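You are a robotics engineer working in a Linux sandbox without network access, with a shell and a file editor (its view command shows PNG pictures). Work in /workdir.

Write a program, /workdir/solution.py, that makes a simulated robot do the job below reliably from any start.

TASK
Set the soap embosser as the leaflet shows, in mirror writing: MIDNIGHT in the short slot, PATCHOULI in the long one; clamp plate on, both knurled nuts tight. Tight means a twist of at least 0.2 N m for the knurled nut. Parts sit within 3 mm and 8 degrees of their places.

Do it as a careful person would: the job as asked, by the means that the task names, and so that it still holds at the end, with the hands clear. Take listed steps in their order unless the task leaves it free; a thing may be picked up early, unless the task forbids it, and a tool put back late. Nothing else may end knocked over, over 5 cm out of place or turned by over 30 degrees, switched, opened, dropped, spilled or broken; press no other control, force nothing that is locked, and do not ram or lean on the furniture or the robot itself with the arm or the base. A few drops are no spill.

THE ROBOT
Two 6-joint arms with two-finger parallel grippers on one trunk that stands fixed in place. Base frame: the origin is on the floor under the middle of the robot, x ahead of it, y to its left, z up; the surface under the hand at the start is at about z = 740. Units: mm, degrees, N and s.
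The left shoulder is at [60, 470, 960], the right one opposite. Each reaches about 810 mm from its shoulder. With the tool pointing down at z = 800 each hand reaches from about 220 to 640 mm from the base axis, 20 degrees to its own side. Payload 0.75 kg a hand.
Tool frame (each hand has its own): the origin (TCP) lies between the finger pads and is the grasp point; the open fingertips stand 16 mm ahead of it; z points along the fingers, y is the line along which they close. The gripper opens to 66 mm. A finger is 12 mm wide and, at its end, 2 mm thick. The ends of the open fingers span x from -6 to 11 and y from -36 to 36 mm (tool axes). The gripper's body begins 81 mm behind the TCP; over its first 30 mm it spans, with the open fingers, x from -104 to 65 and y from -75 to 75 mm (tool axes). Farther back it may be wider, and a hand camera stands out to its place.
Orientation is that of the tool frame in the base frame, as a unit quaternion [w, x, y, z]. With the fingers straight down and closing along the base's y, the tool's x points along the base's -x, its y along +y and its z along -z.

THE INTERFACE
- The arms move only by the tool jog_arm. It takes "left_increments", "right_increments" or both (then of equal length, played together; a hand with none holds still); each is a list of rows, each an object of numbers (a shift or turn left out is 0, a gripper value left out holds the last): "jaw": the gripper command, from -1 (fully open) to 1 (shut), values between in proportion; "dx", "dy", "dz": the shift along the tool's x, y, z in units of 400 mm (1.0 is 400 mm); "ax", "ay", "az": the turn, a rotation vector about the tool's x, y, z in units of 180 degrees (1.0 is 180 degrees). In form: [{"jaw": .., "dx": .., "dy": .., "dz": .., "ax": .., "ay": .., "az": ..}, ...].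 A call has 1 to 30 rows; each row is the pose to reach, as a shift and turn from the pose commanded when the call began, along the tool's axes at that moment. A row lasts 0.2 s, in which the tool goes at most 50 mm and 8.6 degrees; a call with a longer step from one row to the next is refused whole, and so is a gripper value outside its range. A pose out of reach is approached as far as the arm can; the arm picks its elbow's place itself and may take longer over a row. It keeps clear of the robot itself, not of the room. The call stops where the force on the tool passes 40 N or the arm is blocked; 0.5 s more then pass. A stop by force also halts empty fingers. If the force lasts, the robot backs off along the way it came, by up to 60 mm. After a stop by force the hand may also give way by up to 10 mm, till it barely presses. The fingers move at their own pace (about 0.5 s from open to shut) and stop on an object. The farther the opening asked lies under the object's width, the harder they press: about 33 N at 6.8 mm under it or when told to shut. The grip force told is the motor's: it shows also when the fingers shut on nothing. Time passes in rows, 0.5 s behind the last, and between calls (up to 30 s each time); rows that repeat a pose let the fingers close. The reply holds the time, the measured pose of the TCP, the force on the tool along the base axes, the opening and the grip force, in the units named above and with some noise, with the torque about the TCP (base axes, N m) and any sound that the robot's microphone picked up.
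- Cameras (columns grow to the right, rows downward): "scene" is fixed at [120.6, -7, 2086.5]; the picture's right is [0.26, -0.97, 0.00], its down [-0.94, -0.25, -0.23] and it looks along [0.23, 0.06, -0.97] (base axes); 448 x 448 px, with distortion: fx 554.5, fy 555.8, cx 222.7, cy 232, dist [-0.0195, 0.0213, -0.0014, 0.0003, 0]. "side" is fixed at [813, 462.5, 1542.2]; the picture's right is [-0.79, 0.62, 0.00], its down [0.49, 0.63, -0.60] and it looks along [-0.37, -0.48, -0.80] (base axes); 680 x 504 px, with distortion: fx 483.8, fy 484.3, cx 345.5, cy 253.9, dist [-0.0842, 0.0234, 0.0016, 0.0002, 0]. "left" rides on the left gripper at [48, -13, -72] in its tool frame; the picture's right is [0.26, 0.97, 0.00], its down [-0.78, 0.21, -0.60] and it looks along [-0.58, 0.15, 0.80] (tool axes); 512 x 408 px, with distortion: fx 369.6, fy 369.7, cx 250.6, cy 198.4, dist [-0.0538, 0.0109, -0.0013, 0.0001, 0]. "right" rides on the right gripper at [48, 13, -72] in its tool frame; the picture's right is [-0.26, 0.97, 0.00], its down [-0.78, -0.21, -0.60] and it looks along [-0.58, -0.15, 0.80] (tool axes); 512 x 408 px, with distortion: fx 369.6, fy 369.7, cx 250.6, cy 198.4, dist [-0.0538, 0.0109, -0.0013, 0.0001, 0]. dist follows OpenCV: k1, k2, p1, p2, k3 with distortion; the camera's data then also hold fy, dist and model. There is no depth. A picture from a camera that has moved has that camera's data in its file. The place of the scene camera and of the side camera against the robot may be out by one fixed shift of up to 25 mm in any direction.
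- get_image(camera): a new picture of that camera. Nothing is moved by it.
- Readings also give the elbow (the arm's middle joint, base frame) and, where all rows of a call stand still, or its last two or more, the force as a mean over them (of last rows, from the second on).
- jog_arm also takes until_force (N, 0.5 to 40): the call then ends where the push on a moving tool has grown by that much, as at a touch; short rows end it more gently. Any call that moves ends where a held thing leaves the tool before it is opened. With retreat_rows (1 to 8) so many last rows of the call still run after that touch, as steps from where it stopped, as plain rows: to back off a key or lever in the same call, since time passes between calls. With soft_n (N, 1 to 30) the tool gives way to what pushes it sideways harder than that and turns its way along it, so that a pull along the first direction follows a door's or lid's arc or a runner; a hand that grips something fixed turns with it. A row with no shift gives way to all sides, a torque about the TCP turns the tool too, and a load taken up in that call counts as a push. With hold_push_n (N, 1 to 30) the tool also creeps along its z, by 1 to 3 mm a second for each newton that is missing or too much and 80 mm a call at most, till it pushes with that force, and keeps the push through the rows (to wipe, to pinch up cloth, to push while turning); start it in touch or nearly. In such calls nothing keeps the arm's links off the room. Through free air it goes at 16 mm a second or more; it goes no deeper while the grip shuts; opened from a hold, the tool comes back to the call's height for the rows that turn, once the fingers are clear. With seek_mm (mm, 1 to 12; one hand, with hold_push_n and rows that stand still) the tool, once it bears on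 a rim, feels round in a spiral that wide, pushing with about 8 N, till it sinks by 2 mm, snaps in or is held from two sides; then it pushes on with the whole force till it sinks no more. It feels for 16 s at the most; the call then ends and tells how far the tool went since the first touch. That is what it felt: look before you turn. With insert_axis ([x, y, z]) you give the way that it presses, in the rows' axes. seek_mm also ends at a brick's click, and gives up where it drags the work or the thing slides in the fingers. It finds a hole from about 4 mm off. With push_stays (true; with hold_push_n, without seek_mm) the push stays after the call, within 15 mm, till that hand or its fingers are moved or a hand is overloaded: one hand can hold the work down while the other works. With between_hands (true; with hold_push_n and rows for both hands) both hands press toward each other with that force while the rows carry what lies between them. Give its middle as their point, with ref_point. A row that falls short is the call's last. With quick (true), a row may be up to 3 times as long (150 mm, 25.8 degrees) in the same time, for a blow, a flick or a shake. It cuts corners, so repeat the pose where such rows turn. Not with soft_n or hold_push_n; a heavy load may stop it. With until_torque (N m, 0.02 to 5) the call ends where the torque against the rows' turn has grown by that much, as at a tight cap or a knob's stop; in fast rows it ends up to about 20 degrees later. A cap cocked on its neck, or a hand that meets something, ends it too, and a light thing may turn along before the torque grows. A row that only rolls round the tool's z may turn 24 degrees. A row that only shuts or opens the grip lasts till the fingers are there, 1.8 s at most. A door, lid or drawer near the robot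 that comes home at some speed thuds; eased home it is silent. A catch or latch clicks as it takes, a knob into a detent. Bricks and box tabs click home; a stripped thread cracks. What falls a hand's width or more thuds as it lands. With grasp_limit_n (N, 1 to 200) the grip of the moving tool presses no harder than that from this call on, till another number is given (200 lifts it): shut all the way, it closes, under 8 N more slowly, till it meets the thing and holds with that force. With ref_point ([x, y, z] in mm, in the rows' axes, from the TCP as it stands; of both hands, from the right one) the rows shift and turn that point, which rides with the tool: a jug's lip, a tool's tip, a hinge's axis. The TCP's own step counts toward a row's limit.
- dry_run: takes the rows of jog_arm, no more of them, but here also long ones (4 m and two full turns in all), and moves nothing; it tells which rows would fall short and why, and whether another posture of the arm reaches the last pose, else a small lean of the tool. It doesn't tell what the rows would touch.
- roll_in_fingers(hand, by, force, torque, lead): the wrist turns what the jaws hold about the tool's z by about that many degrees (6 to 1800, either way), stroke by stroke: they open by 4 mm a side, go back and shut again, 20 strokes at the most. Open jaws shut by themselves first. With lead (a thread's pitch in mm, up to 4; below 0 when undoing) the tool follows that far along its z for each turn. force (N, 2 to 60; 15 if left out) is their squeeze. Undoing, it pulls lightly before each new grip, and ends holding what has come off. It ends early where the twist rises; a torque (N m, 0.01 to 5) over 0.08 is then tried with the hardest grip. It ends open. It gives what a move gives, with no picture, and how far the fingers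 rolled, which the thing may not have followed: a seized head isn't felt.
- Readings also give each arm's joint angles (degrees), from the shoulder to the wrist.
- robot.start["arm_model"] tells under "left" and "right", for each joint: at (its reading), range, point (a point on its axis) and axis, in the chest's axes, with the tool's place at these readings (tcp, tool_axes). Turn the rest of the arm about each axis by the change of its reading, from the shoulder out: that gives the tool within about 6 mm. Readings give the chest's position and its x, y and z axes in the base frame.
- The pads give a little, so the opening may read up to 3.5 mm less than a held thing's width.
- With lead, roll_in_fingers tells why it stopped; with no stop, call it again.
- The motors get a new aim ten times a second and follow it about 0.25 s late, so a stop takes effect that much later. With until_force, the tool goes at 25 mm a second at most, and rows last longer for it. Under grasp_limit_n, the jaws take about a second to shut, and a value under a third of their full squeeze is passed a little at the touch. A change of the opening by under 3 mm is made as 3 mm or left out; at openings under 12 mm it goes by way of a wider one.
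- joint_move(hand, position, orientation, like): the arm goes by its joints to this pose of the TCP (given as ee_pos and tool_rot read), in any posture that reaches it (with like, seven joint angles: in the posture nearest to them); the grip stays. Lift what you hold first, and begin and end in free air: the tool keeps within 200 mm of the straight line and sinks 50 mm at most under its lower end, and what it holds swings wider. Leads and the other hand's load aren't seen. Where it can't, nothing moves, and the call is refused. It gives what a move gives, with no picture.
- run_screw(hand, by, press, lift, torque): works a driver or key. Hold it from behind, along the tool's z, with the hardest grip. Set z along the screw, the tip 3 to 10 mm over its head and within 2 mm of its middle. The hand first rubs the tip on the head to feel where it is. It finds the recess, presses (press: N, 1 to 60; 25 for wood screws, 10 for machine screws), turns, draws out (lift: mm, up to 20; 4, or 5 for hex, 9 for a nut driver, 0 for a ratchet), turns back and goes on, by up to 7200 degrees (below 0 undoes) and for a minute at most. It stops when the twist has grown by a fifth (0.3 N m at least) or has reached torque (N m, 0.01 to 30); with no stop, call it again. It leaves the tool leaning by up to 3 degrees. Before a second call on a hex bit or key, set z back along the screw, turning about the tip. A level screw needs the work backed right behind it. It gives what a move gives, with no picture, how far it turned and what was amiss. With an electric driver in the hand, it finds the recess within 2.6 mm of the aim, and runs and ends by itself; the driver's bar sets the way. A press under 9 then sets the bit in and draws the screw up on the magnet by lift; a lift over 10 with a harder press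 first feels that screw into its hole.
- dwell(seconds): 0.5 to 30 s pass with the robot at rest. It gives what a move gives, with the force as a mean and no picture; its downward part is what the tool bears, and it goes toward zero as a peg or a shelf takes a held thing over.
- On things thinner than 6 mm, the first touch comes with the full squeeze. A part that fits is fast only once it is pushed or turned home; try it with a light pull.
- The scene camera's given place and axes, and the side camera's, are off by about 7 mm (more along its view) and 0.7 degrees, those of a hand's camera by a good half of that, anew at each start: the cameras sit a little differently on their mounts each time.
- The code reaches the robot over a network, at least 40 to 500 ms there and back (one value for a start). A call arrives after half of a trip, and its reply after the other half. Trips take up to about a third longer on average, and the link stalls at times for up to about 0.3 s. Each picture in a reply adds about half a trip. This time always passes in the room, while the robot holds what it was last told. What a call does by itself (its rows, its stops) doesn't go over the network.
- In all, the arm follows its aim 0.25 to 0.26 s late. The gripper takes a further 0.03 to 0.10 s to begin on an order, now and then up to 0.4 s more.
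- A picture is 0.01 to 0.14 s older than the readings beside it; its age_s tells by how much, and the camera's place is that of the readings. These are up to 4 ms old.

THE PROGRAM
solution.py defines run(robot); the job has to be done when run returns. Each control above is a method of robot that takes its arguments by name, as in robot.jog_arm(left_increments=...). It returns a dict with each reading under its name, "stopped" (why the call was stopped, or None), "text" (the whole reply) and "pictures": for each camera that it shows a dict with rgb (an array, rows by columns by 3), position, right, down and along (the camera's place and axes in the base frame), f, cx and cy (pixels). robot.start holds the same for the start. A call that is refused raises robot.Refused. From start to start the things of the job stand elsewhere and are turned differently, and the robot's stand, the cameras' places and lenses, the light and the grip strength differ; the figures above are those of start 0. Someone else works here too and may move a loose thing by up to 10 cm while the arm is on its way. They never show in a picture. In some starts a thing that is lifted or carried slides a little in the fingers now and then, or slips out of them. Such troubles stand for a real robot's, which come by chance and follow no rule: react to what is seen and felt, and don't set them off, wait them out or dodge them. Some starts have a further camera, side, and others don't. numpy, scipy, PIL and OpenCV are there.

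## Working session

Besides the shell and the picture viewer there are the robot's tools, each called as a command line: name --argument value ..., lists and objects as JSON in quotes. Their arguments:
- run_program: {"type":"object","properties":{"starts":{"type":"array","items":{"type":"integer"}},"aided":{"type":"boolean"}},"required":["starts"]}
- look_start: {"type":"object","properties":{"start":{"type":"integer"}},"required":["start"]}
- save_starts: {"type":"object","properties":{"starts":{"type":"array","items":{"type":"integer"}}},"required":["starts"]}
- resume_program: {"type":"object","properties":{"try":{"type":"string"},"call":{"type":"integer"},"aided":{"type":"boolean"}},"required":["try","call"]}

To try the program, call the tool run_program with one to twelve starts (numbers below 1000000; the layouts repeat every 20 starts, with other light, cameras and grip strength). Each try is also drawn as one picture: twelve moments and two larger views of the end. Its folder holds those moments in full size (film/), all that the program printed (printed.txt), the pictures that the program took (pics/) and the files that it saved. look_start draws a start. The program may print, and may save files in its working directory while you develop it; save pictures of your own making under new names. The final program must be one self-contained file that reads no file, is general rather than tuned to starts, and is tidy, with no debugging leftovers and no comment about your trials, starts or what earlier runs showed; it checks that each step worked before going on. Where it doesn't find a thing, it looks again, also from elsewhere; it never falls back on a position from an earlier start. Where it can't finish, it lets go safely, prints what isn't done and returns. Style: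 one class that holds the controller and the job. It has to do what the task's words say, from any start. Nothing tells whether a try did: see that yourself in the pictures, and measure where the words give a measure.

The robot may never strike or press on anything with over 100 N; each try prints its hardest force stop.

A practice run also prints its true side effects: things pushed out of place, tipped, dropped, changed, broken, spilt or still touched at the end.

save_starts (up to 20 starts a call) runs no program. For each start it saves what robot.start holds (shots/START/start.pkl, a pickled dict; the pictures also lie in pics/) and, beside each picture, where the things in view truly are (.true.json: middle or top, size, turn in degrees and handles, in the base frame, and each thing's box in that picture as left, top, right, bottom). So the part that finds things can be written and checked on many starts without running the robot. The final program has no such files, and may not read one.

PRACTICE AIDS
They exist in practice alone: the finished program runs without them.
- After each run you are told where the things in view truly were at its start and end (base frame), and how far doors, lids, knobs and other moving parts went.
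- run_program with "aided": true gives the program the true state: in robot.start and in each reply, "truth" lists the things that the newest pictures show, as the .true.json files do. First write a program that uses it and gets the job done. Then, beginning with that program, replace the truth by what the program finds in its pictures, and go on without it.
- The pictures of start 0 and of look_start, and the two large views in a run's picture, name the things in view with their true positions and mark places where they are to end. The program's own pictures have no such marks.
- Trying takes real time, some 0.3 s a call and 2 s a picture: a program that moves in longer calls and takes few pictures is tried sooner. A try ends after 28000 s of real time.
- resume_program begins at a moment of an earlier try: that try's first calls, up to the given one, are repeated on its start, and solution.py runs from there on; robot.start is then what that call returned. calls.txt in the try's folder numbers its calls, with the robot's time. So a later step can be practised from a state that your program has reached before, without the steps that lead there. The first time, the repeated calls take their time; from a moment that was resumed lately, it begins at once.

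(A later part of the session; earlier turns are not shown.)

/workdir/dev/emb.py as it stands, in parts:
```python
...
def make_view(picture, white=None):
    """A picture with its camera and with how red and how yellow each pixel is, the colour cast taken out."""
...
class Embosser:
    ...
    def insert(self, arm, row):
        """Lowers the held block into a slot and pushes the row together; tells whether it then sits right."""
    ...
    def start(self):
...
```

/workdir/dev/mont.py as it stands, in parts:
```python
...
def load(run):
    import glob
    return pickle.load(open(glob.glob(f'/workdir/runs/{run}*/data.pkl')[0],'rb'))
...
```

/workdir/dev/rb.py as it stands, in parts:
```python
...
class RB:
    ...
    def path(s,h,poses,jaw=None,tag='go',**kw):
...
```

View /workdir/v/a.png

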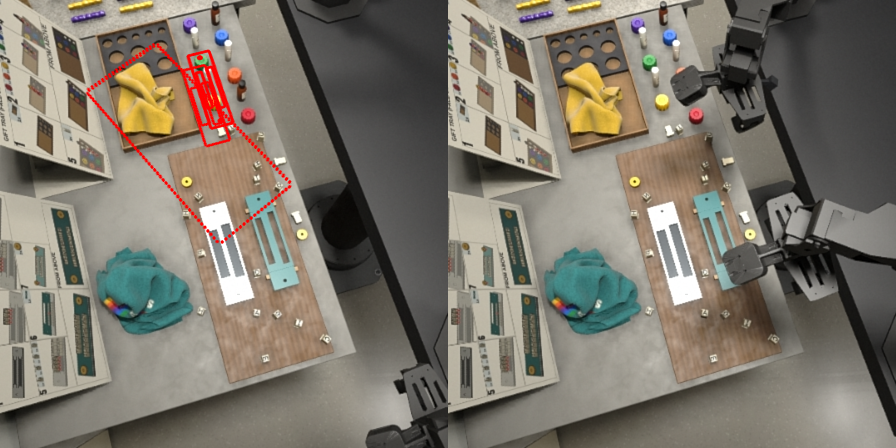

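```bash
cd /workdir; wc -l dev/emb.py; grep -n "    def \|^def \|^class " dev/emb.py | awk -F'def ' '{printf "%s%s; ", $1, $2}' | sed 's/(self[^;]*;/;/g; s/  */ /g' | cut -c1-5000
```

```text
1998 dev/emb.py
25:shift(x=0.0, y=0.0, z=0.0):; 29:turn_y(degrees):; 34:turn_z(degrees):; 39:twist(vector):; 46:untwist(pose):; 50:place(pose, points):; 54:heading(vector):; 58:pointing(yaw, tilt):; 63:grid(xs, ys, zs=(0,)):; 67:unit(vector):; 71:angle(a, b):; 75:apart(a, b):; 79:level(pose, height):; 84:swivelled(pose, degrees):; 90:without(things, *some):; 101:forward(side, q):; 106:inverse(side, pose):; 119:jacobian(side, q):; 125:leeway(q):; 132:rectangle(half_x, half_y, z, x=0.0):; 137:circle(radius, z, y=0.0, corners=12):; 142:outline(*rings):; 146:make_shape(edges, bodies, spacing, **more):; 167:board_shape():; 172:frame_shape():; 180:plate_shape():; 189:block_shape():; 204:nut_shape():; 215:stud_shape():; 223:battens_shape():; 231:distance(points, thing):; 237:resting(shape, attitude, x, y, floor):; 252:fingertips_shape(side):; 260:finger_sections(heights, across):; 266:box_surface(low, high):; 275:hand_points(opening):; 280:width_along(shape, closing):; 284:grip_on(shape, pose, closing, tilt):; 301:backed_off(tool, way):; 308:make_view(picture, white=None):; 326:project(view, points):; 339:sample(image, pixels):; 345:hidden(points, eye, thing_pose, shape):; 360:edge_pixels(view, points, tangents):; 369:find_edges(view, pixels, normals, radius):; 385:visible(view, points, things):; 393:match_edges(view, shape, pose, radius, seen):; 404:fit(shape, guess, views, doubt, radii, others=(), axes=np.eye(4)):; 431:edge_field(view):; 444:search_edges(shape, poses, offsets, views, others, keep):; 472:colour_of(view, shape):; 478:search_face(views, shape, guess, span, turns):; 501:arc(first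, last, half_width=3.8, half_height=4.7, x=0.0, y=0.0):; 525:letter_template(letter, slant):; 535:read_letter(pose, views):; 552:tint(thing, views):; 566:judge(thing, views):; 576:upright(thing):; 580:reading(thing):; 588:blank_out(view, points, margin):; 597:class Embosser:; 612: __init__; 620: make_arm; 632: reported; 638: opening; 641: joints; 648: base; 651: tool; 655: mount; 658: solve; 663: call; 668: resync; 681: play; 699: lag; 706: learn_lag; 716: drive; 734: slide; 744: settle; 760: rows_between(arm, start, goal, pace, turn):; 772: fitted; 776: obstacles; 779: crowding; 794: route; 800: raised; 806: travel; 823: park; 828: look; 840: find_fingers; 853: high_viewpoint; 866: find_layout; 876: register; 889: adjust; 895: errors(x):; 912: align; 929: calibrate; 961: scan; 971: sees(view):; 995: map_clutter; 1014: floor; 1024: views_of; 1042: find_at; 1053: spots; 1079: viewpoint; 1097: use; 1103: close_views; 1114: inspect; 1123: survey; 1154: explain(thing, views):; 1158: has_room; 1162: refind; 1171: move_frame; 1178: relocate; 1187: look_again; 1216: effort; 1231: grasps; 1248: free_spots; 1260: plan; 1271: best_grasp(pose, stops):; 1287: best_stop(arm, grip, stops):; 1310: set_jaws; 1313: confirm; 1324: approach; 1330: pick; 1349: check_grip; 1369: release; 1378: put_down; 1390: free_hand; 1408: set_aside; 1414: clear; 1420: hemmed_in; 1433: in_slot; 1437: along_slot; 1440: slot_places; 1449: setting_cost; 1460: wanted(arm, grip):; 1467: sight_frame; 1480: sits_right; 1500: stays_set; 1506: insert; 1515: tool(y, height, aside=0.0):; 1518: where():; 1521: move(y, height, aside, **options):; 1557: next_block; 1569: set_letter; 1603: on_frame; 1607: lower_plate; 1609: tool(height, aside=(0, 0)):; 1612: where():; 1633: find_stud; 1645: stud_stands_out; 1652: lay_plate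; 1655: wanted(arm, grip):; 1690: on_stud; 1694: turning_way; 1717: fetch_nut; 1719: wanted(hand, grip):; 1736: sight_stud; 1744: nut_has_sunk; 1753: lower_nut; 1757: grip():; 1760: tool(height):; 1781: start_nut; 1798: around_nut; 1801: sight_nut; 1812: stays_on; 1825: reach_nut; 1835: grip_nut; 1843: swing; 1854: twist_felt; 1860: way_back(nut):; 1865: stroke; 1874: tighten; 1892: screw_down; 1914: note; 1917: check; 1920: start; 1931: next_step; 1949: recover; 1961: work; 1979: finish; 1995:run(robot):; 
```

```bash
cd /workdir; ls runs | tail -30 | tr '\n' ' '; ls shots | tr '\n' ' '; cat dev/ed.py; cat dev/wrap.py
```

```text
016_start14 016_start16 016_start18 016_start2 016_start4 016_start8 016_start9 017_start16 017_start18 017_start4 017_start9 018_start16 019_start16 020_start16 021_start16 022_start16 023_start14 023_start16 023_start17 023_start2 023_start3 023_start9 024_start21 024_start26 024_start27 024_start29 024_start31 024_start33 024_start35 024_start39 0 1 10 11 12 13 14 15 16 17 18 19 2 3 4 5 6 7 8 9 P='/workdir/dev/emb.py'
s=open(P).read()
def sub(a,b,new):
    global s
    assert s.count(a)==1,(a,s.count(a))
    i=s.index(a); k=s.index(b,i) if b else len(s)
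    s=s[:i]+new+s[k:]
def rep(a,b):
    global s
    assert s.count(a)==1,(a,s.count(a)); s=s.replace(a,b)
def save(): compile(s,P,'exec'); open(P,'w').write(s)
import sys; sys.path.insert(0,'/workdir/dev')
import emb, devtools, traceback
from emb import *
def run(robot):
    r=devtools.Recorder(robot); j=Embosser(r); devtools.attach(j,r)
    try: j.work(); j.finish()
    except Exception: traceback.print_exc(file=sys.stdout,limit=-2)
    r.save()
```

```bash
cd /workdir; sed -n 1,24p dev/emb.py; sed -n 146,230p dev/emb.py; sed -n 306,345p dev/emb.py; sed -n 470,499p dev/emb.py
```

```text
"""Sets the soap embosser: two words in mirror writing, the clamp plate and two knurled nuts."""
from collections import Counter
from itertools import product
from types import SimpleNamespace as Record

import cv2
import numpy as np
from numpy.linalg import inv as invert
from scipy import ndimage
from scipy.optimize import least_squares, linear_sum_assignment
from scipy.spatial import ConvexHull
from scipy.spatial.transform import Rotation

TABLE_Z, BOARD_Z = 740.0, 748.0
SIDES = {"left": 1, "right": -1}
FULL_OPENING = 66.1
WORDS = {1: "MIDNIGHT", -1: "PATCHOULI"}
SPARE, PARTS = "E", 20
TIGHT = 0.2
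ROUNDS = 4  # The nuts are tightened in turn, each of them twice.


# Poses are 4 x 4 matrices; lengths are in mm and angles in degrees.

def make_shape(edges, bodies, spacing, **more):
    points, tangents = [], []
    for a, b in edges:
        length = np.linalg.norm(b - a)
        count = max(1, round(length / spacing))
        points += [a + (b - a) * (i + 0.75) / (count + 0.5) for i in range(count)]
        tangents += [(b - a) / length] * count
    bodies = [np.vstack(rings) for rings in bodies]
    solids = [np.unique(ConvexHull(body).equations.round(6), axis=0) for body in bodies]
    corners = np.vstack(bodies or points)
    return Record(points=np.array(points), tangents=np.array(tangents), solids=solids, bodies=bodies,
                  corners=corners, radius=np.linalg.norm(corners, axis=1).max(), **more)


SLOT_X, STUD_Y, FRAME_HEIGHT, SLOT_DEPTH, STUD_HEIGHT = 16.0, 101.0, 14.0, 6.0, 14.0
SLOT_HALF = {1: 57.3, -1: 64.3}
BLOCK_WIDTH, FOOT_WIDTH, FOOT_HEIGHT, BLOCK_HEIGHT = 14.0, 19.0, 5.8, 27.0
PLATE_WIDTH, PLATE_THICKNESS = 60.0, 4.0
NUT_RADIUS, NUT_HEAD, NUT_HEIGHT = 12.5, 8.8, 11.9


def board_shape():
    top, bottom = rectangle(120, 280, 0), rectangle(120, 280, TABLE_Z - BOARD_Z)
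    return make_shape(outline(top, bottom), [(top, bottom)], 12, face=top, holes=[])


def frame_shape():
    top, bottom = rectangle(32, 118, 0), rectangle(32, 118, -FRAME_HEIGHT)
    slots = [rectangle(10.8, half, 0, row * SLOT_X) for row, half in SLOT_HALF.items()]
    studs = [(circle(3, 0, y, 6), circle(3, STUD_HEIGHT, y, 6)) for y in (-STUD_Y, STUD_Y)]
    return make_shape(outline(top, *slots), [(top, bottom)] + studs, 5, face=top, holes=[], core=np.zeros((1, 3)),
                      turns=range(-4, 5))


def plate_shape():
    top, bottom = rectangle(PLATE_WIDTH / 2, 116, 0), rectangle(PLATE_WIDTH / 2, 116, -PLATE_THICKNESS)
    windows = [rectangle(7.65, half - 0.25, 0, row * SLOT_X) for row, half in SLOT_HALF.items()]
    bores = [circle(3.7, 0, y) for y in (-STUD_Y, STUD_Y)]
    return make_shape(outline(top, *windows, *bores), [(top, bottom)], 3.5, face=top, holes=windows,
                      core=np.zeros((1, 3)), width=PLATE_WIDTH, hold=(0, 0, -4.5),
                      closings=circle(1, 0, corners=2), turns=range(-4, 5))


def block_shape():
    """A letter block about its middle: x runs along the word, y up the letter, z towards the letter."""
    body, foot, top = BLOCK_WIDTH / 2, FOOT_WIDTH / 2, BLOCK_HEIGHT / 2
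    sole, instep = rectangle(body, foot, -top), rectangle(body, foot, FOOT_HEIGHT - top)
    ankle, shoulder = rectangle(body, body, FOOT_HEIGHT - top), rectangle(body, body, top - 2.2)
    crown = rectangle(body - 0.8, body - 0.8, top)
    edges = outline(sole, shoulder, crown) + outline(instep, ankle)[::2] + [*zip(sole, instep), *zip(ankle, shoulder)]
    attitudes = [turn_z(yaw) for yaw in range(0, 180, 10)]
    attitudes += [turn_z(yaw) @ turn_y(tilt) @ turn_z(roll) for yaw in range(0, 360, 10)
                  for tilt, roll in ((90, 0), (97, 90))]
    return make_shape(edges, [(sole, instep), (ankle, shoulder, crown)], 3.5, attitudes=attitudes,
                      core=grid((-2, 2), (-2, 2), (-4, 2, 8)), width=BLOCK_WIDTH, hold=(0, 0, 1.2),
                      closings=np.r_[np.eye(3), -np.eye(3)], turns=(-20, -10, 0, 10, 20))


def nut_shape():
    """A knurled nut about the middle of its head, the collar below."""
    top, bottom = circle(NUT_RADIUS, NUT_HEAD / 2, corners=28), circle(NUT_RADIUS, -NUT_HEAD / 2, corners=28)
    neck, sole = [circle(7.9, z, corners=14) for z in (-NUT_HEAD / 2, NUT_HEAD / 2 - NUT_HEIGHT)]
    attitudes = [np.eye(4), turn_y(180)] + [turn_z(yaw) @ turn_y(tilt) for yaw in range(0, 360, 20)
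                                            for tilt in (15, 30, 45, 60, 90, 150)]
    return make_shape(outline(top, bottom, sole, circle(3.3, NUT_HEAD / 2, corners=10)),
                      [(top, bottom), (neck, sole)], 3.5, attitudes=attitudes, core=circle(7, 0),
                      width=2 * NUT_RADIUS, hold=(0, 0, -3.5), closings=circle(1, 0, corners=24), turns=(0,))


def stud_shape():
    """A stud from the plate's top up, as it is outlined for a camera that stands along x."""
    top = STUD_HEIGHT - PLATE_THICKNESS
    foot, shoulder, crown = circle(3, 0), circle(3, top - 1), circle(2, top)
    return make_shape([(foot[i], shoulder[i]) for i in (3, 9)] + outline(crown) + outline(shoulder)[3:9],
                      [(foot, shoulder, crown)], 0.8)


def battens_shape():
    return make_shape([], [[rectangle(39, 6, z) + [0, y, 0] for z in (-PLATE_THICKNESS, -16)] for y in (-84, 84)], 5)


BOARD, FRAME, PLATE, BLOCK, NUT = board_shape(), frame_shape(), plate_shape(), block_shape(), nut_shape()
STUD, BATTENS = stud_shape(), battens_shape()


# Pictures.

def make_view(picture, white=None):
    """A picture with its camera and with how red and how yellow each pixel is, the colour cast taken out."""
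    image = picture["rgb"].astype(np.float32)
    hues = -np.diff(np.log(cv2.GaussianBlur(image, (0, 0), 1.0) + 8))
    if white is None:
        white, bright = np.zeros(2, np.float32), hues[image.max(2) > 60]
        for width in (0.15, 0.12, 0.1, 0.08, 0.06, 0.05):
            white = np.median(bright[(abs(bright - white) < width).all(1)], 0)
    camera = shift(*picture["position"])
    axes = np.array([picture["right"], picture["down"], picture["along"]], float).T
    camera[:3, :3] = Rotation.from_matrix(axes).as_matrix()
    return Record(image=image, camera=camera, free=np.ones(image.shape[:2], np.float32), field=None,
                  red=hues[..., 0] - white[0], yellow=hues[..., 1] - white[1], white=white,
                  focal=np.array([picture["f"], picture.get("fy", picture["f"])]),
                  centre=np.array([picture["cx"], picture["cy"]]) - 0.5,
                  distortion=picture.get("dist", np.zeros(5)))


def project(view, points):
    """Pixels of points; those behind or far beside the camera land outside the picture."""
    local = (points - view.camera[:3, 3]) @ view.camera[:3, :3]
    depth = np.maximum(local[..., 2], 1e-3)
    x, y = np.clip(local[..., 0] / depth, -2, 2), np.clip(local[..., 1] / depth, -2, 2)
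    k1, k2, p1, p2, _ = view.distortion
    r2 = x * x + y * y
    scale = 1 + r2 * (k1 + r2 * k2)
    bent = np.stack([x * scale + 2 * p1 * x * y + p2 * (r2 + 2 * x * x),
                     y * scale + 2 * p2 * x * y + p1 * (r2 + 2 * y * y)], -1)
    return bent * view.focal + view.centre


def sample(image, pixels):
    """Image values at pixels of any shape, 0 outside the picture."""
    grid = pixels.reshape(len(pixels), -1, 2).astype(np.float32)
    return cv2.remap(image, grid, None, cv2.INTER_LINEAR).reshape(pixels.shape[:-1] + image.shape[2:])


def hidden(points, eye, thing_pose, shape):


def colour_of(view, shape):
    """From -1 to 1, how much each pixel looks like the face of the board, the plate or the frame."""
    wood, teal = np.clip((view.red - 0.08) / 0.05, -1, 1), np.clip((-view.red - 0.13) / 0.06, -1, 1)
    return view.free * (wood if shape is BOARD else teal if shape is PLATE else -np.maximum(wood, teal))


def search_face(views, shape, guess, span, turns):
    """The pose near a guess where the shape's face and its rim best match the pictures' colours."""
    cell, rim = 2.0, 12
    half = np.ceil((shape.face[2, :2] + rim) / cell).astype(int)
    x, y = np.meshgrid(*[np.arange(-n, n + 1) * cell for n in half], indexing="ij")
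    face, *holes = [(x > r[0, 0]) & (x < r[2, 0]) & (abs(y) < r[2, 1]) for r in [shape.face, *shape.holes]]
    template = np.where(face & ~np.any(holes, 0), 1, -1).astype(np.float32)
    extra = int(span / cell)
    size = int(np.linalg.norm(half + extra))
    steps = np.arange(-size, size + 1) * cell
    points = place(guess, grid(steps, steps)).reshape(len(steps), -1, 3)
    pixels = [project(view, points) for view in views]
    colour = sum(sample(colour_of(view, shape), seen) for view, seen in zip(views, pixels))
    colour /= np.maximum(1, sum(sample(view.free, seen) for view, seen in zip(views, pixels)))
    window = grid(*[np.arange(-n, n + 1) for n in half + extra]).reshape(2 * (half[0] + extra) + 1, -1, 3)
    results = []
    for yaw in turns:
        turned = sample(colour, place(turn_z(yaw), window)[..., 1::-1] + size)
        _, score, _, (j, i) = cv2.minMaxLoc(cv2.matchTemplate(turned, template, cv2.TM_CCORR))
        results.append((score, guess @ turn_z(yaw) @ shift((i - extra) * cell, (j - extra) * cell)))
    return max(results, key=lambda result: result[0])[1]
```

```bash
cd /workdir; sed -n 597,631p dev/emb.py; sed -n 826,1013p dev/emb.py; sed -n 1918,1998p dev/emb.py
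```

```text
class Embosser:
    """The robot's controller and the job."""

    # Joint offsets, the shoulder's shift and lean, the camera's shift and turn about the fingertips.
    CALIBRATION_DOUBT = np.array([1.5, 1, 1, 3, 3, 3, 6, 6, 5, 0.5, 0.5, 0.15, 0.15, 0.15, 0.4, 0.4, 0.4])
    # A joint sticks within a band about its aim. The band's middle, then its half width: each as a
    # constant and as so much for 100 mm of the hand's lever on that joint.
    BAND = np.array([[0, 0, 0, 0, 0.1, 0], [0, 0.26, 0.14, 0.5, 0.4, 0],
                     [0.22, 0.1, 0.15, 0.2, 0.15, 0.28], [0, 0.135, 0.1, 0, 0, 0]])
    TILTS = (0, -12, 12, -20, 20, -28, 28, 34, -40, -45, 45, 50)
    MAP_CELL, MAP_MARGIN = 6.0, 720.0
    WRIST_FRICTION = 0.06
    # How unwilling each joint is to make a fine correction.
    RELUCTANCE = np.array([6, 6, 3, 1.5, 1.5, 0.3])

    def __init__(self, robot):
        self.robot = robot
        self.readings = dict(robot.start)
        self.arms = {name: self.make_arm(name) for name in SIDES}
        self.board = self.frame = self.plate = self.battens = self.clutter = self.busy = None
        self.loose, self.rows, self.surveyed, self.plate_on = [], {row: [] for row in WORDS}, False, False
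        self.attempt, self.mishaps, self.lost, self.scans, self.rounds = None, [], [], 0, 0

    def make_arm(self, name):
        start = self.robot.start
        shoulder = shift(*np.round(start["chest position"]) + start["arm_model"][name]["point"][1])
        view = make_view(start["pictures"][name])
        mount = invert(self.reported(name)) @ view.camera
        return Record(name=name, side=SIDES[name], shoulder=shoulder, white=view.white,
                      told_mount=mount, mount=mount, calibration=np.zeros(17),
                      command=None, in_step=False, opening=FULL_OPENING, held=None, grip=None, source=None, nut=None,
                      band=np.zeros(12), band_doubt=np.diag(np.repeat([0.2, 0.07], 6) ** 2))

    # Where the hands truly are.

    # Looking.

    def look(self, arm):
        view = make_view(self.call("get_image", camera=arm.name)["pictures"][arm.name], arm.white)
        view.arm, view.matches = arm, []
        view.joints = inverse(arm.side, invert(arm.shoulder) @ view.camera @ invert(arm.told_mount))
        view.camera = self.mount(arm)
        sections = finger_sections(FINGER[:, 0], 2) + [0, self.opening(arm) / 2 + 0.6 * bool(arm.held), 0]
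        blank_out(view, [np.linspace(a, b, 3).reshape(-1, 3) * [1, sign, 1]
                         for a, b in zip(sections, sections[1:]) for sign in (-1, 1)], 2)
        view.free[:4] = view.free[-4:] = view.free[:, :4] = view.free[:, -4:] = 0
        view.camera = self.tool(arm, view.joints) @ self.mount(arm)
        return view

    def find_fingers(self, arm):
        """Learns how a hand's camera sits on its mount from where it sees the fingertips; tells whether it could."""
        view = make_view(self.call("get_image", camera=arm.name)["pictures"][arm.name], arm.white)
        view.camera, shape, steps = arm.told_mount, fingertips_shape(arm.side), np.arange(-14, 14.1, 0.4)
        poses = [shift(*TIP + depth * view.camera[:3, 2]) for depth in np.arange(-24, 24.1, 1)]
        guesses = search_edges(shape, poses, grid(steps, steps) @ view.camera[:3, :3].T, [view], [], 3)
        found = max((fit(shape, guess, [view], [2, 2, 2, 0.4, 0.4, 0.4], (5, 3, 2, 2)) for guess in guesses),
                    key=lambda found: found.score)
        self.note("fingers", arm.name, found.score, untwist(invert(shift(*TIP)) @ found.pose))
        if found.score > 0.7:
            arm.mount = shift(*TIP) @ invert(found.pose) @ arm.told_mount
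        return found.score > 0.7

    def high_viewpoint(self, arm, target, swing, tilt):
        """A pose well above everything that sees the target, as near to the wished angles as reach allows."""
        outward, options = heading(target - arm.shoulder[:3, 3]), []
        for yaw in range(-120, 121, 15):
            for lean in range(-35, 26, 5):
                pose = pointing(outward + yaw, lean)
                camera = pose @ self.mount(arm)
                span = max(250, (target[2] + camera[2, 3] - 910) / camera[2, 2])
                pose[:3, 3] = target - camera[:3, 3] - span * camera[:3, 2]
                if leeway(self.solve(arm, pose)) > 0 and 230 < pose[0, 3] < self.board.pose[0, 3] + 110:
                    options.append((abs(yaw - swing * arm.side) + 3 * abs(lean - tilt), pose))
        return min(options, key=lambda option: option[0])[1] if options else None

    def find_layout(self):
        """Rough poses of board, frame and plate from the camera overhead."""
        view = make_view(self.call("get_image", camera="scene")["pictures"]["scene"])
        board = search_face([view], BOARD, shift(450, 0, BOARD_Z), 320, range(-90, 90, 2))
        things = [Record(shape=BOARD, pose=board)]
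        for shape, height in ((FRAME, FRAME_HEIGHT), (PLATE, 16)):
            pose = search_face([view], shape, board @ shift(z=height), 110, range(-30, 31, 2))
            things.append(Record(shape=shape, pose=pose))
        self.board, self.frame, self.plate = things

    def register(self, view):
        """Finds frame and plate in a view whose camera is not well known yet."""
        for thing in (self.frame, self.plate):
            found = fit(thing.shape, thing.pose, [view], [3, 3, 3, 1, 1, 1], (5, 3, 2, 2))
            if found.score < 0.7:
                rough = search_face([view], thing.shape, thing.pose, 50, range(-10, 11, 2))
                found = fit(thing.shape, rough, [view], [6, 6, 10, 3, 3, 2], (10, 8, 6, 4, 3, 2, 2))
            found = max((fit(thing.shape, found.pose @ shift(y=along), [view], [3, 3, 6, 2, 2, 1], (5, 4, 3, 2))
                         for along in range(-18, 19, 3)), key=lambda found: found.score)
            if found.score > 0.6 and found.count > 70:
                seen = visible(view, place(found.pose, thing.shape.points), [found])
                view.matches.append((thing, match_edges(view, thing.shape, found.pose, 2, seen)))

    def adjust(self, views):
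        """Fits both arms' calibration and the poses of board, frame and plate to the matched edges."""
        arms, things = list(self.arms.values()), [self.board, self.frame, self.plate]
        guesses = [thing.pose for thing in things]
        doubt = np.r_[np.tile(self.CALIBRATION_DOUBT, 2), 30, 30, 3, np.tile([4, 4, 2], 3)]

        def errors(x):
            for arm, values in zip(arms, x[:34].reshape(2, -1)):
                arm.calibration = values
            together, *own = [shift(dx, dy) @ turn_z(yaw) for dx, dy, yaw in x[34:].reshape(4, 3)]
            for thing, guess, move in zip(things, guesses, own):
                thing.pose = guesses[0] @ together @ invert(guesses[0]) @ guess @ move
            parts = [x / doubt]
            for view in views:
                view.camera = self.tool(view.arm, view.joints) @ self.mount(view.arm)
                for thing, match in view.matches:
                    miss = ((project(view, place(thing.pose, match.points)) - match.pixels) * match.normals).sum(1)
                    parts.append(0.5 * miss / (1 + miss * miss) ** 0.25)
            return np.concatenate(parts)

        start = np.r_[arms[0].calibration, arms[1].calibration, np.zeros(12)]
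        errors(least_squares(errors, start, x_scale=doubt, ftol=1e-3, max_nfev=15).x)

    def align(self, view):
        """Corrects a view's camera by the edges of board, frame and plate; tells whether they agree with it."""
        things, points, tangents = [self.board, self.frame, self.plate], [], []
        wrist = view.camera @ invert(self.mount(view.arm)) @ shift(z=-HAND_LENGTH)
        for thing in things:
            seen = visible(view, place(thing.pose, thing.shape.points), things + self.fitted())
            local = invert(wrist) @ thing.pose
            points.append(place(local, thing.shape.points[seen]))
            tangents.append(thing.shape.tangents[seen] @ local[:3, :3].T)
        scene = Record(points=np.vstack(points), tangents=np.vstack(tangents), solids=[])
        if len(scene.points) < 15:
            return True
        found = max((fit(scene, wrist, [view], [1, 1, 1, 0.3, 0.3, 0.3], radii)
                     for radii in ((12, 9, 6, 4, 3, 2), (6, 4, 3, 2), (3, 2))), key=lambda found: found.score)
        view.camera = wrist @ invert(found.pose) @ view.camera
        return found.score > 0.5

    def calibrate(self):
        """Looks the board over with both hands and learns from that how the arms truly stand."""
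        views = []
        middle = (self.frame.pose[:3, 3] + self.plate.pose[:3, 3]) / 2
        for arm in self.arms.values():
            self.use(arm)
            angles = ((0, -15), (60, -20), (105, -5), (30, 10), (-45, -25), (-75, 0))
            poses = [self.high_viewpoint(arm, middle, swing, tilt) for swing, tilt in angles]
            for pose in poses:
                self.travel(arm, pose)
                if self.find_fingers(arm):
                    break
            for pose in poses:
                self.travel(arm, pose)
                views.append(self.look(arm))
                self.register(views[-1])
                self.adjust(views)
            views += self.scan(arm, views)
            self.park(arm)
        things = [self.board, self.frame, self.plate]
        self.board.pose = fit(BOARD, self.board.pose, views, [8, 8, 0.01, 0.01, 0.01, 2], (20, 14, 10, 6),
                              things[1:]).pose
        for _ in range(2):
            for view in views:
                self.align(view)
                masks = [visible(view, place(thing.pose, thing.shape.points), things) for thing in things]
                view.matches = [(thing, match_edges(view, thing.shape, thing.pose, 2, seen))
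                                for thing, seen in zip(things, masks) if seen.any()]
            self.adjust(views)
        self.battens = Record(shape=BATTENS, pose=self.plate.pose)
        return [view for view in views if self.align(view)]

    def scan(self, arm, earlier):
        """Takes views of the hand's half of the work until every place has been seen a few times."""
        cells = place(self.board.pose, grid(range(-170, 171, 34), arm.side * np.arange(-20, 301, 32), [10]))
        targets = place(self.board.pose, grid((-130, -45, 45, 130), arm.side * np.array([30, 110, 190, 260])))
        for point in self.lost:
            if arm.side * (point[1] - self.board.pose[1, 3]) > 0:
                cells = np.vstack([cells, point + grid(range(-105, 106, 35), range(-105, 106, 35))])
                targets = np.vstack([targets, point + grid((-60, 0, 60), (-60, 0, 60))])
        sample_view = self.look(arm)

        def sees(view):
            return visible(view, cells, []) & (np.linalg.norm(cells - view.camera[:3, 3], axis=1) < 350)

        options = []
        for i, target in enumerate(targets):
            for swing in (-60 + (i + self.scans) % 3 * 20, 40 + (i + self.scans) % 4 * 20):
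                pose = self.high_viewpoint(arm, target, swing, -25)
                if pose is not None:
                    sample_view.camera = pose @ self.mount(arm)
                    options.append((pose, sees(sample_view)))
        counts, poses = np.sum([np.zeros(len(cells))] + [sees(view) for view in earlier], 0), []
        while options and len(poses) < 12 + 3 * len(self.lost) and (counts < 3).mean() > 0.02:
            options.sort(key=lambda option: (option[1] * 0.3 ** counts).sum())
            pose, seen = options.pop()
            poses.append(pose)
            counts += seen
        views = []
        while poses:
            here = self.joints(arm)
            poses.sort(key=lambda pose: -abs(self.solve(arm, pose) - here).max())
            self.travel(arm, poses.pop())
            views.append(self.look(arm))
        return views

    def map_clutter(self, views):
        """Heights to keep above: a bank around the work, and coloured things as far as the views allow them."""
        steps = np.arange(300) * self.MAP_CELL - self.MAP_MARGIN
        cells = grid(steps, steps, [TABLE_Z])
        local = place(invert(self.board.pose), cells)
        outside = (abs(local[:, :2]) - BOARD.face[2, :2]).max(1)
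        heights = (np.clip(2 * (outside - 55), 0, 80) + np.clip(3 * (outside - 140), 0, 150)) * (local[:, 0] > -150)
        around, levels = (outside > 10) & (outside < 170) & (local[:, 0] > -150), np.arange(6, 160, 8)
        voxels = cells[around, None] + grid([0], [0], levels)
        coloured, clear = np.zeros(voxels.shape[:2]), np.zeros(voxels.shape[:2])
        for view in views:
            mask = cv2.morphologyEx(np.uint8((view.red < -0.1) | (view.red > 0.35)), cv2.MORPH_CLOSE, np.ones((25, 25)))
            pixels = project(view, voxels)
            coloured += sample(view.free * mask, pixels) > 0.5
            clear += sample(view.free * (1 - mask), pixels) > 0.5
        solid = np.cumprod((coloured > 0) & (clear < 0.15 * coloured + 0.5) | (coloured + clear == 0), axis=1)
        heights[around] = np.maximum(heights[around], (solid * levels).max(1) * (coloured[:, 0] > 0))
        self.clutter = heights.reshape(len(steps), -1).astype(np.float32)

        pass

    def start(self):
        for arm in self.arms.values():
            self.park(arm)
        self.find_layout()
        views = self.calibrate()
        self.map_clutter(views)
        self.survey(views)
        if len(self.loose) < PARTS:
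            self.look_again()
        self.surveyed = True

    def next_step(self):
        """What is to be done next, in words and as a method with its arguments; None once all is done."""
        left, right = self.arms["left"], self.arms["right"]
        if not self.surveyed:
            return "finding the parts", self.start
        for row, word in WORDS.items():
            if len(self.rows[row]) < len(word):
                return f"letter {len(self.rows[row]) + 1} of {word}", self.set_letter, row
        if not self.plate_on:
            return "the clamp plate", self.lay_plate
        for arm in (right, left):
            if not arm.nut:
                return f"putting on the {arm.name} nut", self.start_nut, arm
        if self.rounds < ROUNDS:
            arm, helper = (left, right) if self.rounds % 2 else (right, left)
            return f"tightening the {arm.name} nut", self.screw_down, arm, helper
        return None

    def recover(self):
        """Frees the hands after a mishap and looks at everything anew."""
        self.mishaps += [self.attempt] * (self.attempt is not None)
        self.attempt = None
        for arm in self.arms.values():
            self.free_hand(arm)
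        if self.surveyed:
            self.look_again()
        self.note("found", *[reading(thing) or ("nut" if thing.shape is NUT else "?") for thing in self.loose])
        if len(self.loose) + len(self.fitted()) >= PARTS:
            self.lost = []

    def work(self):
        """Goes through the steps; one that goes wrong is tried again a few times."""
        failures, shaken = Counter(), False
        while self.next_step() and max(failures.values(), default=0) < 8:
            name = self.next_step()[0]
            try:
                if shaken:
                    self.recover()
                name, step, *arguments = self.next_step()
                self.check(name)
                step(*arguments)
                shaken = False
            except Exception as trouble:
                print(f"Trouble with {name}: {trouble}.")
                self.note("TROUBLE", trouble)
                self.check("trouble")
                failures[name], shaken = failures[name] + 1, True

    def finish(self):
        """Leaves both hands empty and clear of the work, and says what is not done."""
        for arm in self.arms.values():
            for _ in range(3):
                try:
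                    self.free_hand(arm)
                    break
                except Exception as trouble:
                    print(f"Trouble with clearing the {arm.name} hand: {trouble}.")
        undone = [f"{word[len(self.rows[row]):]} of {word}" for row, word in WORDS.items() if word[len(self.rows[row]):]]
        undone += ["the clamp plate"] * (not self.plate_on)
        undone += [f"the {arm.name} nut" for arm in self.arms.values() if not arm.nut]
        undone += ["tightening the nuts"] * (self.rounds < ROUNDS)
        print("Not done: " + ", ".join(undone) + "." if undone else "The embosser is set.")


def run(robot):
    embosser = Embosser(robot)
    embosser.work()
    embosser.finish()
```

save_starts --starts '[21,41,61,81,101,121,141,161,181,29,39,102,103,104,105,106,107,108,109,110]'

```text
shots/21: start.pkl, pics/000_scene.true.json, pics/000_right.true.json, pics/000_left.true.json, pics/000_side.true.json
shots/41: start.pkl, pics/000_scene.true.json, pics/000_right.true.json, pics/000_left.true.json, pics/000_side.true.json
shots/61: start.pkl, pics/000_scene.true.json, pics/000_right.true.json, pics/000_left.true.json, pics/000_side.true.json
shots/81: start.pkl, pics/000_scene.true.json, pics/000_right.true.json, pics/000_left.true.json, pics/000_side.true.json
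shots/101: start.pkl, pics/000_scene.true.json, pics/000_right.true.json, pics/000_left.true.json, pics/000_side.true.json
shots/121: start.pkl, pics/000_scene.true.json, pics/000_right.true.json, pics/000_left.true.json, pics/000_side.true.json
shots/141: start.pkl, pics/000_scene.true.json, pics/000_right.true.json, pics/000_left.true.json, pics/000_side.true.json
shots/161: start.pkl, pics/000_scene.true.json, pics/000_right.true.json, pics/000_left.true.json, pics/000_side.true.json
shots/181: start.pkl, pics/000_scene.true.json, pics/000_right.true.json, pics/000_left.true.json, pics/000_side.true.json
shots/29: start.pkl, pics/000_scene.true.json, pics/000_right.true.json, pics/000_left.true.json, pics/000_side.true.json
shots/39: start.pkl, pics/000_scene.true.json, pics/000_right.true.json, pics/000_left.true.json, pics/000_side.true.json
shots/102: start.pkl, pics/000_scene.true.json, pics/000_right.true.json, pics/000_left.true.json, pics/000_side.true.json
shots/103: start.pkl, pics/000_scene.true.json, pics/000_right.true.json, pics/000_left.true.json, pics/000_side.true.json
shots/104: start.pkl, pics/000_scene.true.json, pics/000_right.true.json, pics/000_left.true.json, pics/000_side.true.json
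shots/105: start.pkl, pics/000_scene.true.json, pics/000_right.true.json, pics/000_left.true.json, pics/000_side.true.json
shots/106: start.pkl, pics/000_scene.true.json, pics/000_right.true.json, pics/000_left.true.json, pics/000_side.true.json
shots/107: start.pkl, pics/000_scene.true.json, pics/000_right.true.json, pics/000_left.true.json, pics/000_side.true.json
shots/108: start.pkl, pics/000_scene.true.json, pics/000_right.true.json, pics/000_left.true.json, pics/000_side.true.json
shots/109: start.pkl, pics/000_scene.true.json, pics/000_right.true.json, pics/000_left.true.json, pics/000_side.true.json
shots/110: start.pkl, pics/000_scene.true.json, pics/000_right.true.json, pics/000_left.true.json, pics/000_side.true.json
```

save_starts --starts '[100,111,112,113,114,115,116,117,118,119,120,122,123,124,125,126,127,128,129,130]'

```text
shots/100: start.pkl, pics/000_scene.true.json, pics/000_right.true.json, pics/000_left.true.json, pics/000_side.true.json
shots/111: start.pkl, pics/000_scene.true.json, pics/000_right.true.json, pics/000_left.true.json, pics/000_side.true.json
shots/112: start.pkl, pics/000_scene.true.json, pics/000_right.true.json, pics/000_left.true.json, pics/000_side.true.json
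shots/113: start.pkl, pics/000_scene.true.json, pics/000_right.true.json, pics/000_left.true.json, pics/000_side.true.json
shots/114: start.pkl, pics/000_scene.true.json, pics/000_right.true.json, pics/000_left.true.json, pics/000_side.true.json
shots/115: start.pkl, pics/000_scene.true.json, pics/000_right.true.json, pics/000_left.true.json, pics/000_side.true.json
shots/116: start.pkl, pics/000_scene.true.json, pics/000_right.true.json, pics/000_left.true.json, pics/000_side.true.json
shots/117: start.pkl, pics/000_scene.true.json, pics/000_right.true.json, pics/000_left.true.json, pics/000_side.true.json
shots/118: start.pkl, pics/000_scene.true.json, pics/000_right.true.json, pics/000_left.true.json, pics/000_side.true.json
shots/119: start.pkl, pics/000_scene.true.json, pics/000_right.true.json, pics/000_left.true.json, pics/000_side.true.json
shots/120: start.pkl, pics/000_scene.true.json, pics/000_right.true.json, pics/000_left.true.json, pics/000_side.true.json
shots/122: start.pkl, pics/000_scene.true.json, pics/000_right.true.json, pics/000_left.true.json, pics/000_side.true.json
shots/123: start.pkl, pics/000_scene.true.json, pics/000_right.true.json, pics/000_left.true.json, pics/000_side.true.json
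shots/124: start.pkl, pics/000_scene.true.json, pics/000_right.true.json, pics/000_left.true.json, pics/000_side.true.json
shots/125: start.pkl, pics/000_scene.true.json, pics/000_right.true.json, pics/000_left.true.json, pics/000_side.true.json
shots/126: start.pkl, pics/000_scene.true.json, pics/000_right.true.json, pics/000_left.true.json, pics/000_side.true.json
shots/127: start.pkl, pics/000_scene.true.json, pics/000_right.true.json, pics/000_left.true.json, pics/000_side.true.json
shots/128: start.pkl, pics/000_scene.true.json, pics/000_right.true.json, pics/000_left.true.json, pics/000_side.true.json
shots/129: start.pkl, pics/000_scene.true.json, pics/000_right.true.json, pics/000_left.true.json, pics/000_side.true.json
shots/130: start.pkl, pics/000_scene.true.json, pics/000_right.true.json, pics/000_left.true.json, pics/000_side.true.json
```

```bash
cd /workdir; cat dev/common.py | head -30; python3 -c "
import json
d=json.load(open('shots/21/pics/000_scene.true.json'))
print(type(d)); 
for t in (d if isinstance(d,list) else d.get('things',d)): print(str(t)[:200])
" | head -8
```

```text
import json,pickle,numpy as np,cv2,os,glob
def truth(s):
    T={}
    out=[]
    for c in ['scene','left','right','side']:
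        p=f'/workdir/shots/{s}/pics/000_{c}.true.json'
        if not os.path.exists(p): continue
        for t in json.load(open(p))['things']:
            k=(t['name'],tuple(t['centre']))
            if k not in T: T[k]=t; out.append(t)
    return out
def start(s): return pickle.load(open(f'/workdir/shots/{s}/start.pkl','rb'))
<class 'dict'>
{'name': 'clamp plate', 'centre': [392.0, 106.0, 762.0], 'size': [232.0, 60.0, 4.0], 'yaw': -90.0, 'tilt': 0, 'foot_top_z': [760.0, 764.0], 'box': [244, 190, 299, 290]}
{'name': 'letter m block', 'centre': [370.0, -79.0, 762.0], 'size': [14.0, 19.0, 29.0], 'yaw': 105.0, 'tilt': 0, 'foot_top_z': [748.0, 777.0], 'box': [252, 160, 261, 172]}
{'name': 'letter i block', 'centre': [315.0, 70.0, 747.0], 'size': [14.0, 19.0, 29.0], 'yaw': -85.0, 'tilt': 90, 'foot_top_z': [740.0, 754.0], 'box': [290, 211, 302, 224]}
{'name': 'letter d block', 'centre': [448.0, 173.0, 762.0], 'size': [14.0, 19.0, 29.0], 'yaw': -4.0, 'tilt': 0, 'foot_top_z': [748.0, 777.0], 'box': [253, 269, 261, 279]}
{'name': 'letter n block', 'centre': [528.0, -39.0, 762.0], 'size': [14.0, 19.0, 29.0], 'yaw': 30.0, 'tilt': 0, 'foot_top_z': [748.0, 777.0], 'box': [194, 192, 204, 204]}
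{'name': 'letter i block', 'centre': [393.0, 305.0, 762.0], 'size': [14.0, 19.0, 29.0], 'yaw': 145.0, 'tilt': 0, 'foot_top_z': [748.0, 777.0], 'box': [293, 319, 303, 329]}
{'name': 'letter g block', 'centre': [432.0, 274.0, 762.0], 'size': [14.0, 19.0, 29.0], 'yaw': -67.0, 'tilt': 0, 'foot_top_z': [748.0, 777.0], 'box': [271, 310, 282, 320]}
```

```bash
cd /workdir; cat > t.py <<'E'
import sys; sys.path.insert(0,'dev')
from emb import *; import common, glob, os
ims=[]
for s in [21,41,61,81,101,29,39,104]:
    p=common.start(s)['pictures']['scene']; v=make_view(p)
    im=p['rgb'][:,:,::-1].copy()
    m=np.clip(v.red*600+100,0,255).astype(np.uint8)
    ims.append(np.vstack([im[60:400,120:420],cv2.cvtColor(m,cv2.COLOR_GRAY2BGR)[60:400,120:420]]))
    print(s,v.white.round(2))
cv2.imwrite('v/a.png',cv2.resize(np.hstack(ims),None,fx=0.8,fy=0.8,interpolation=cv2.INTER_AREA))
E
python3 t.py
```

```text
21 [0.02 0.07]
41 [-0.01  0.04]
61 [-0.02  0.04]
81 [0.01 0.05]
101 [0.02 0.09]
29 [0.05 0.08]
39 [0.03 0.07]
104 [0.03 0.06]
```

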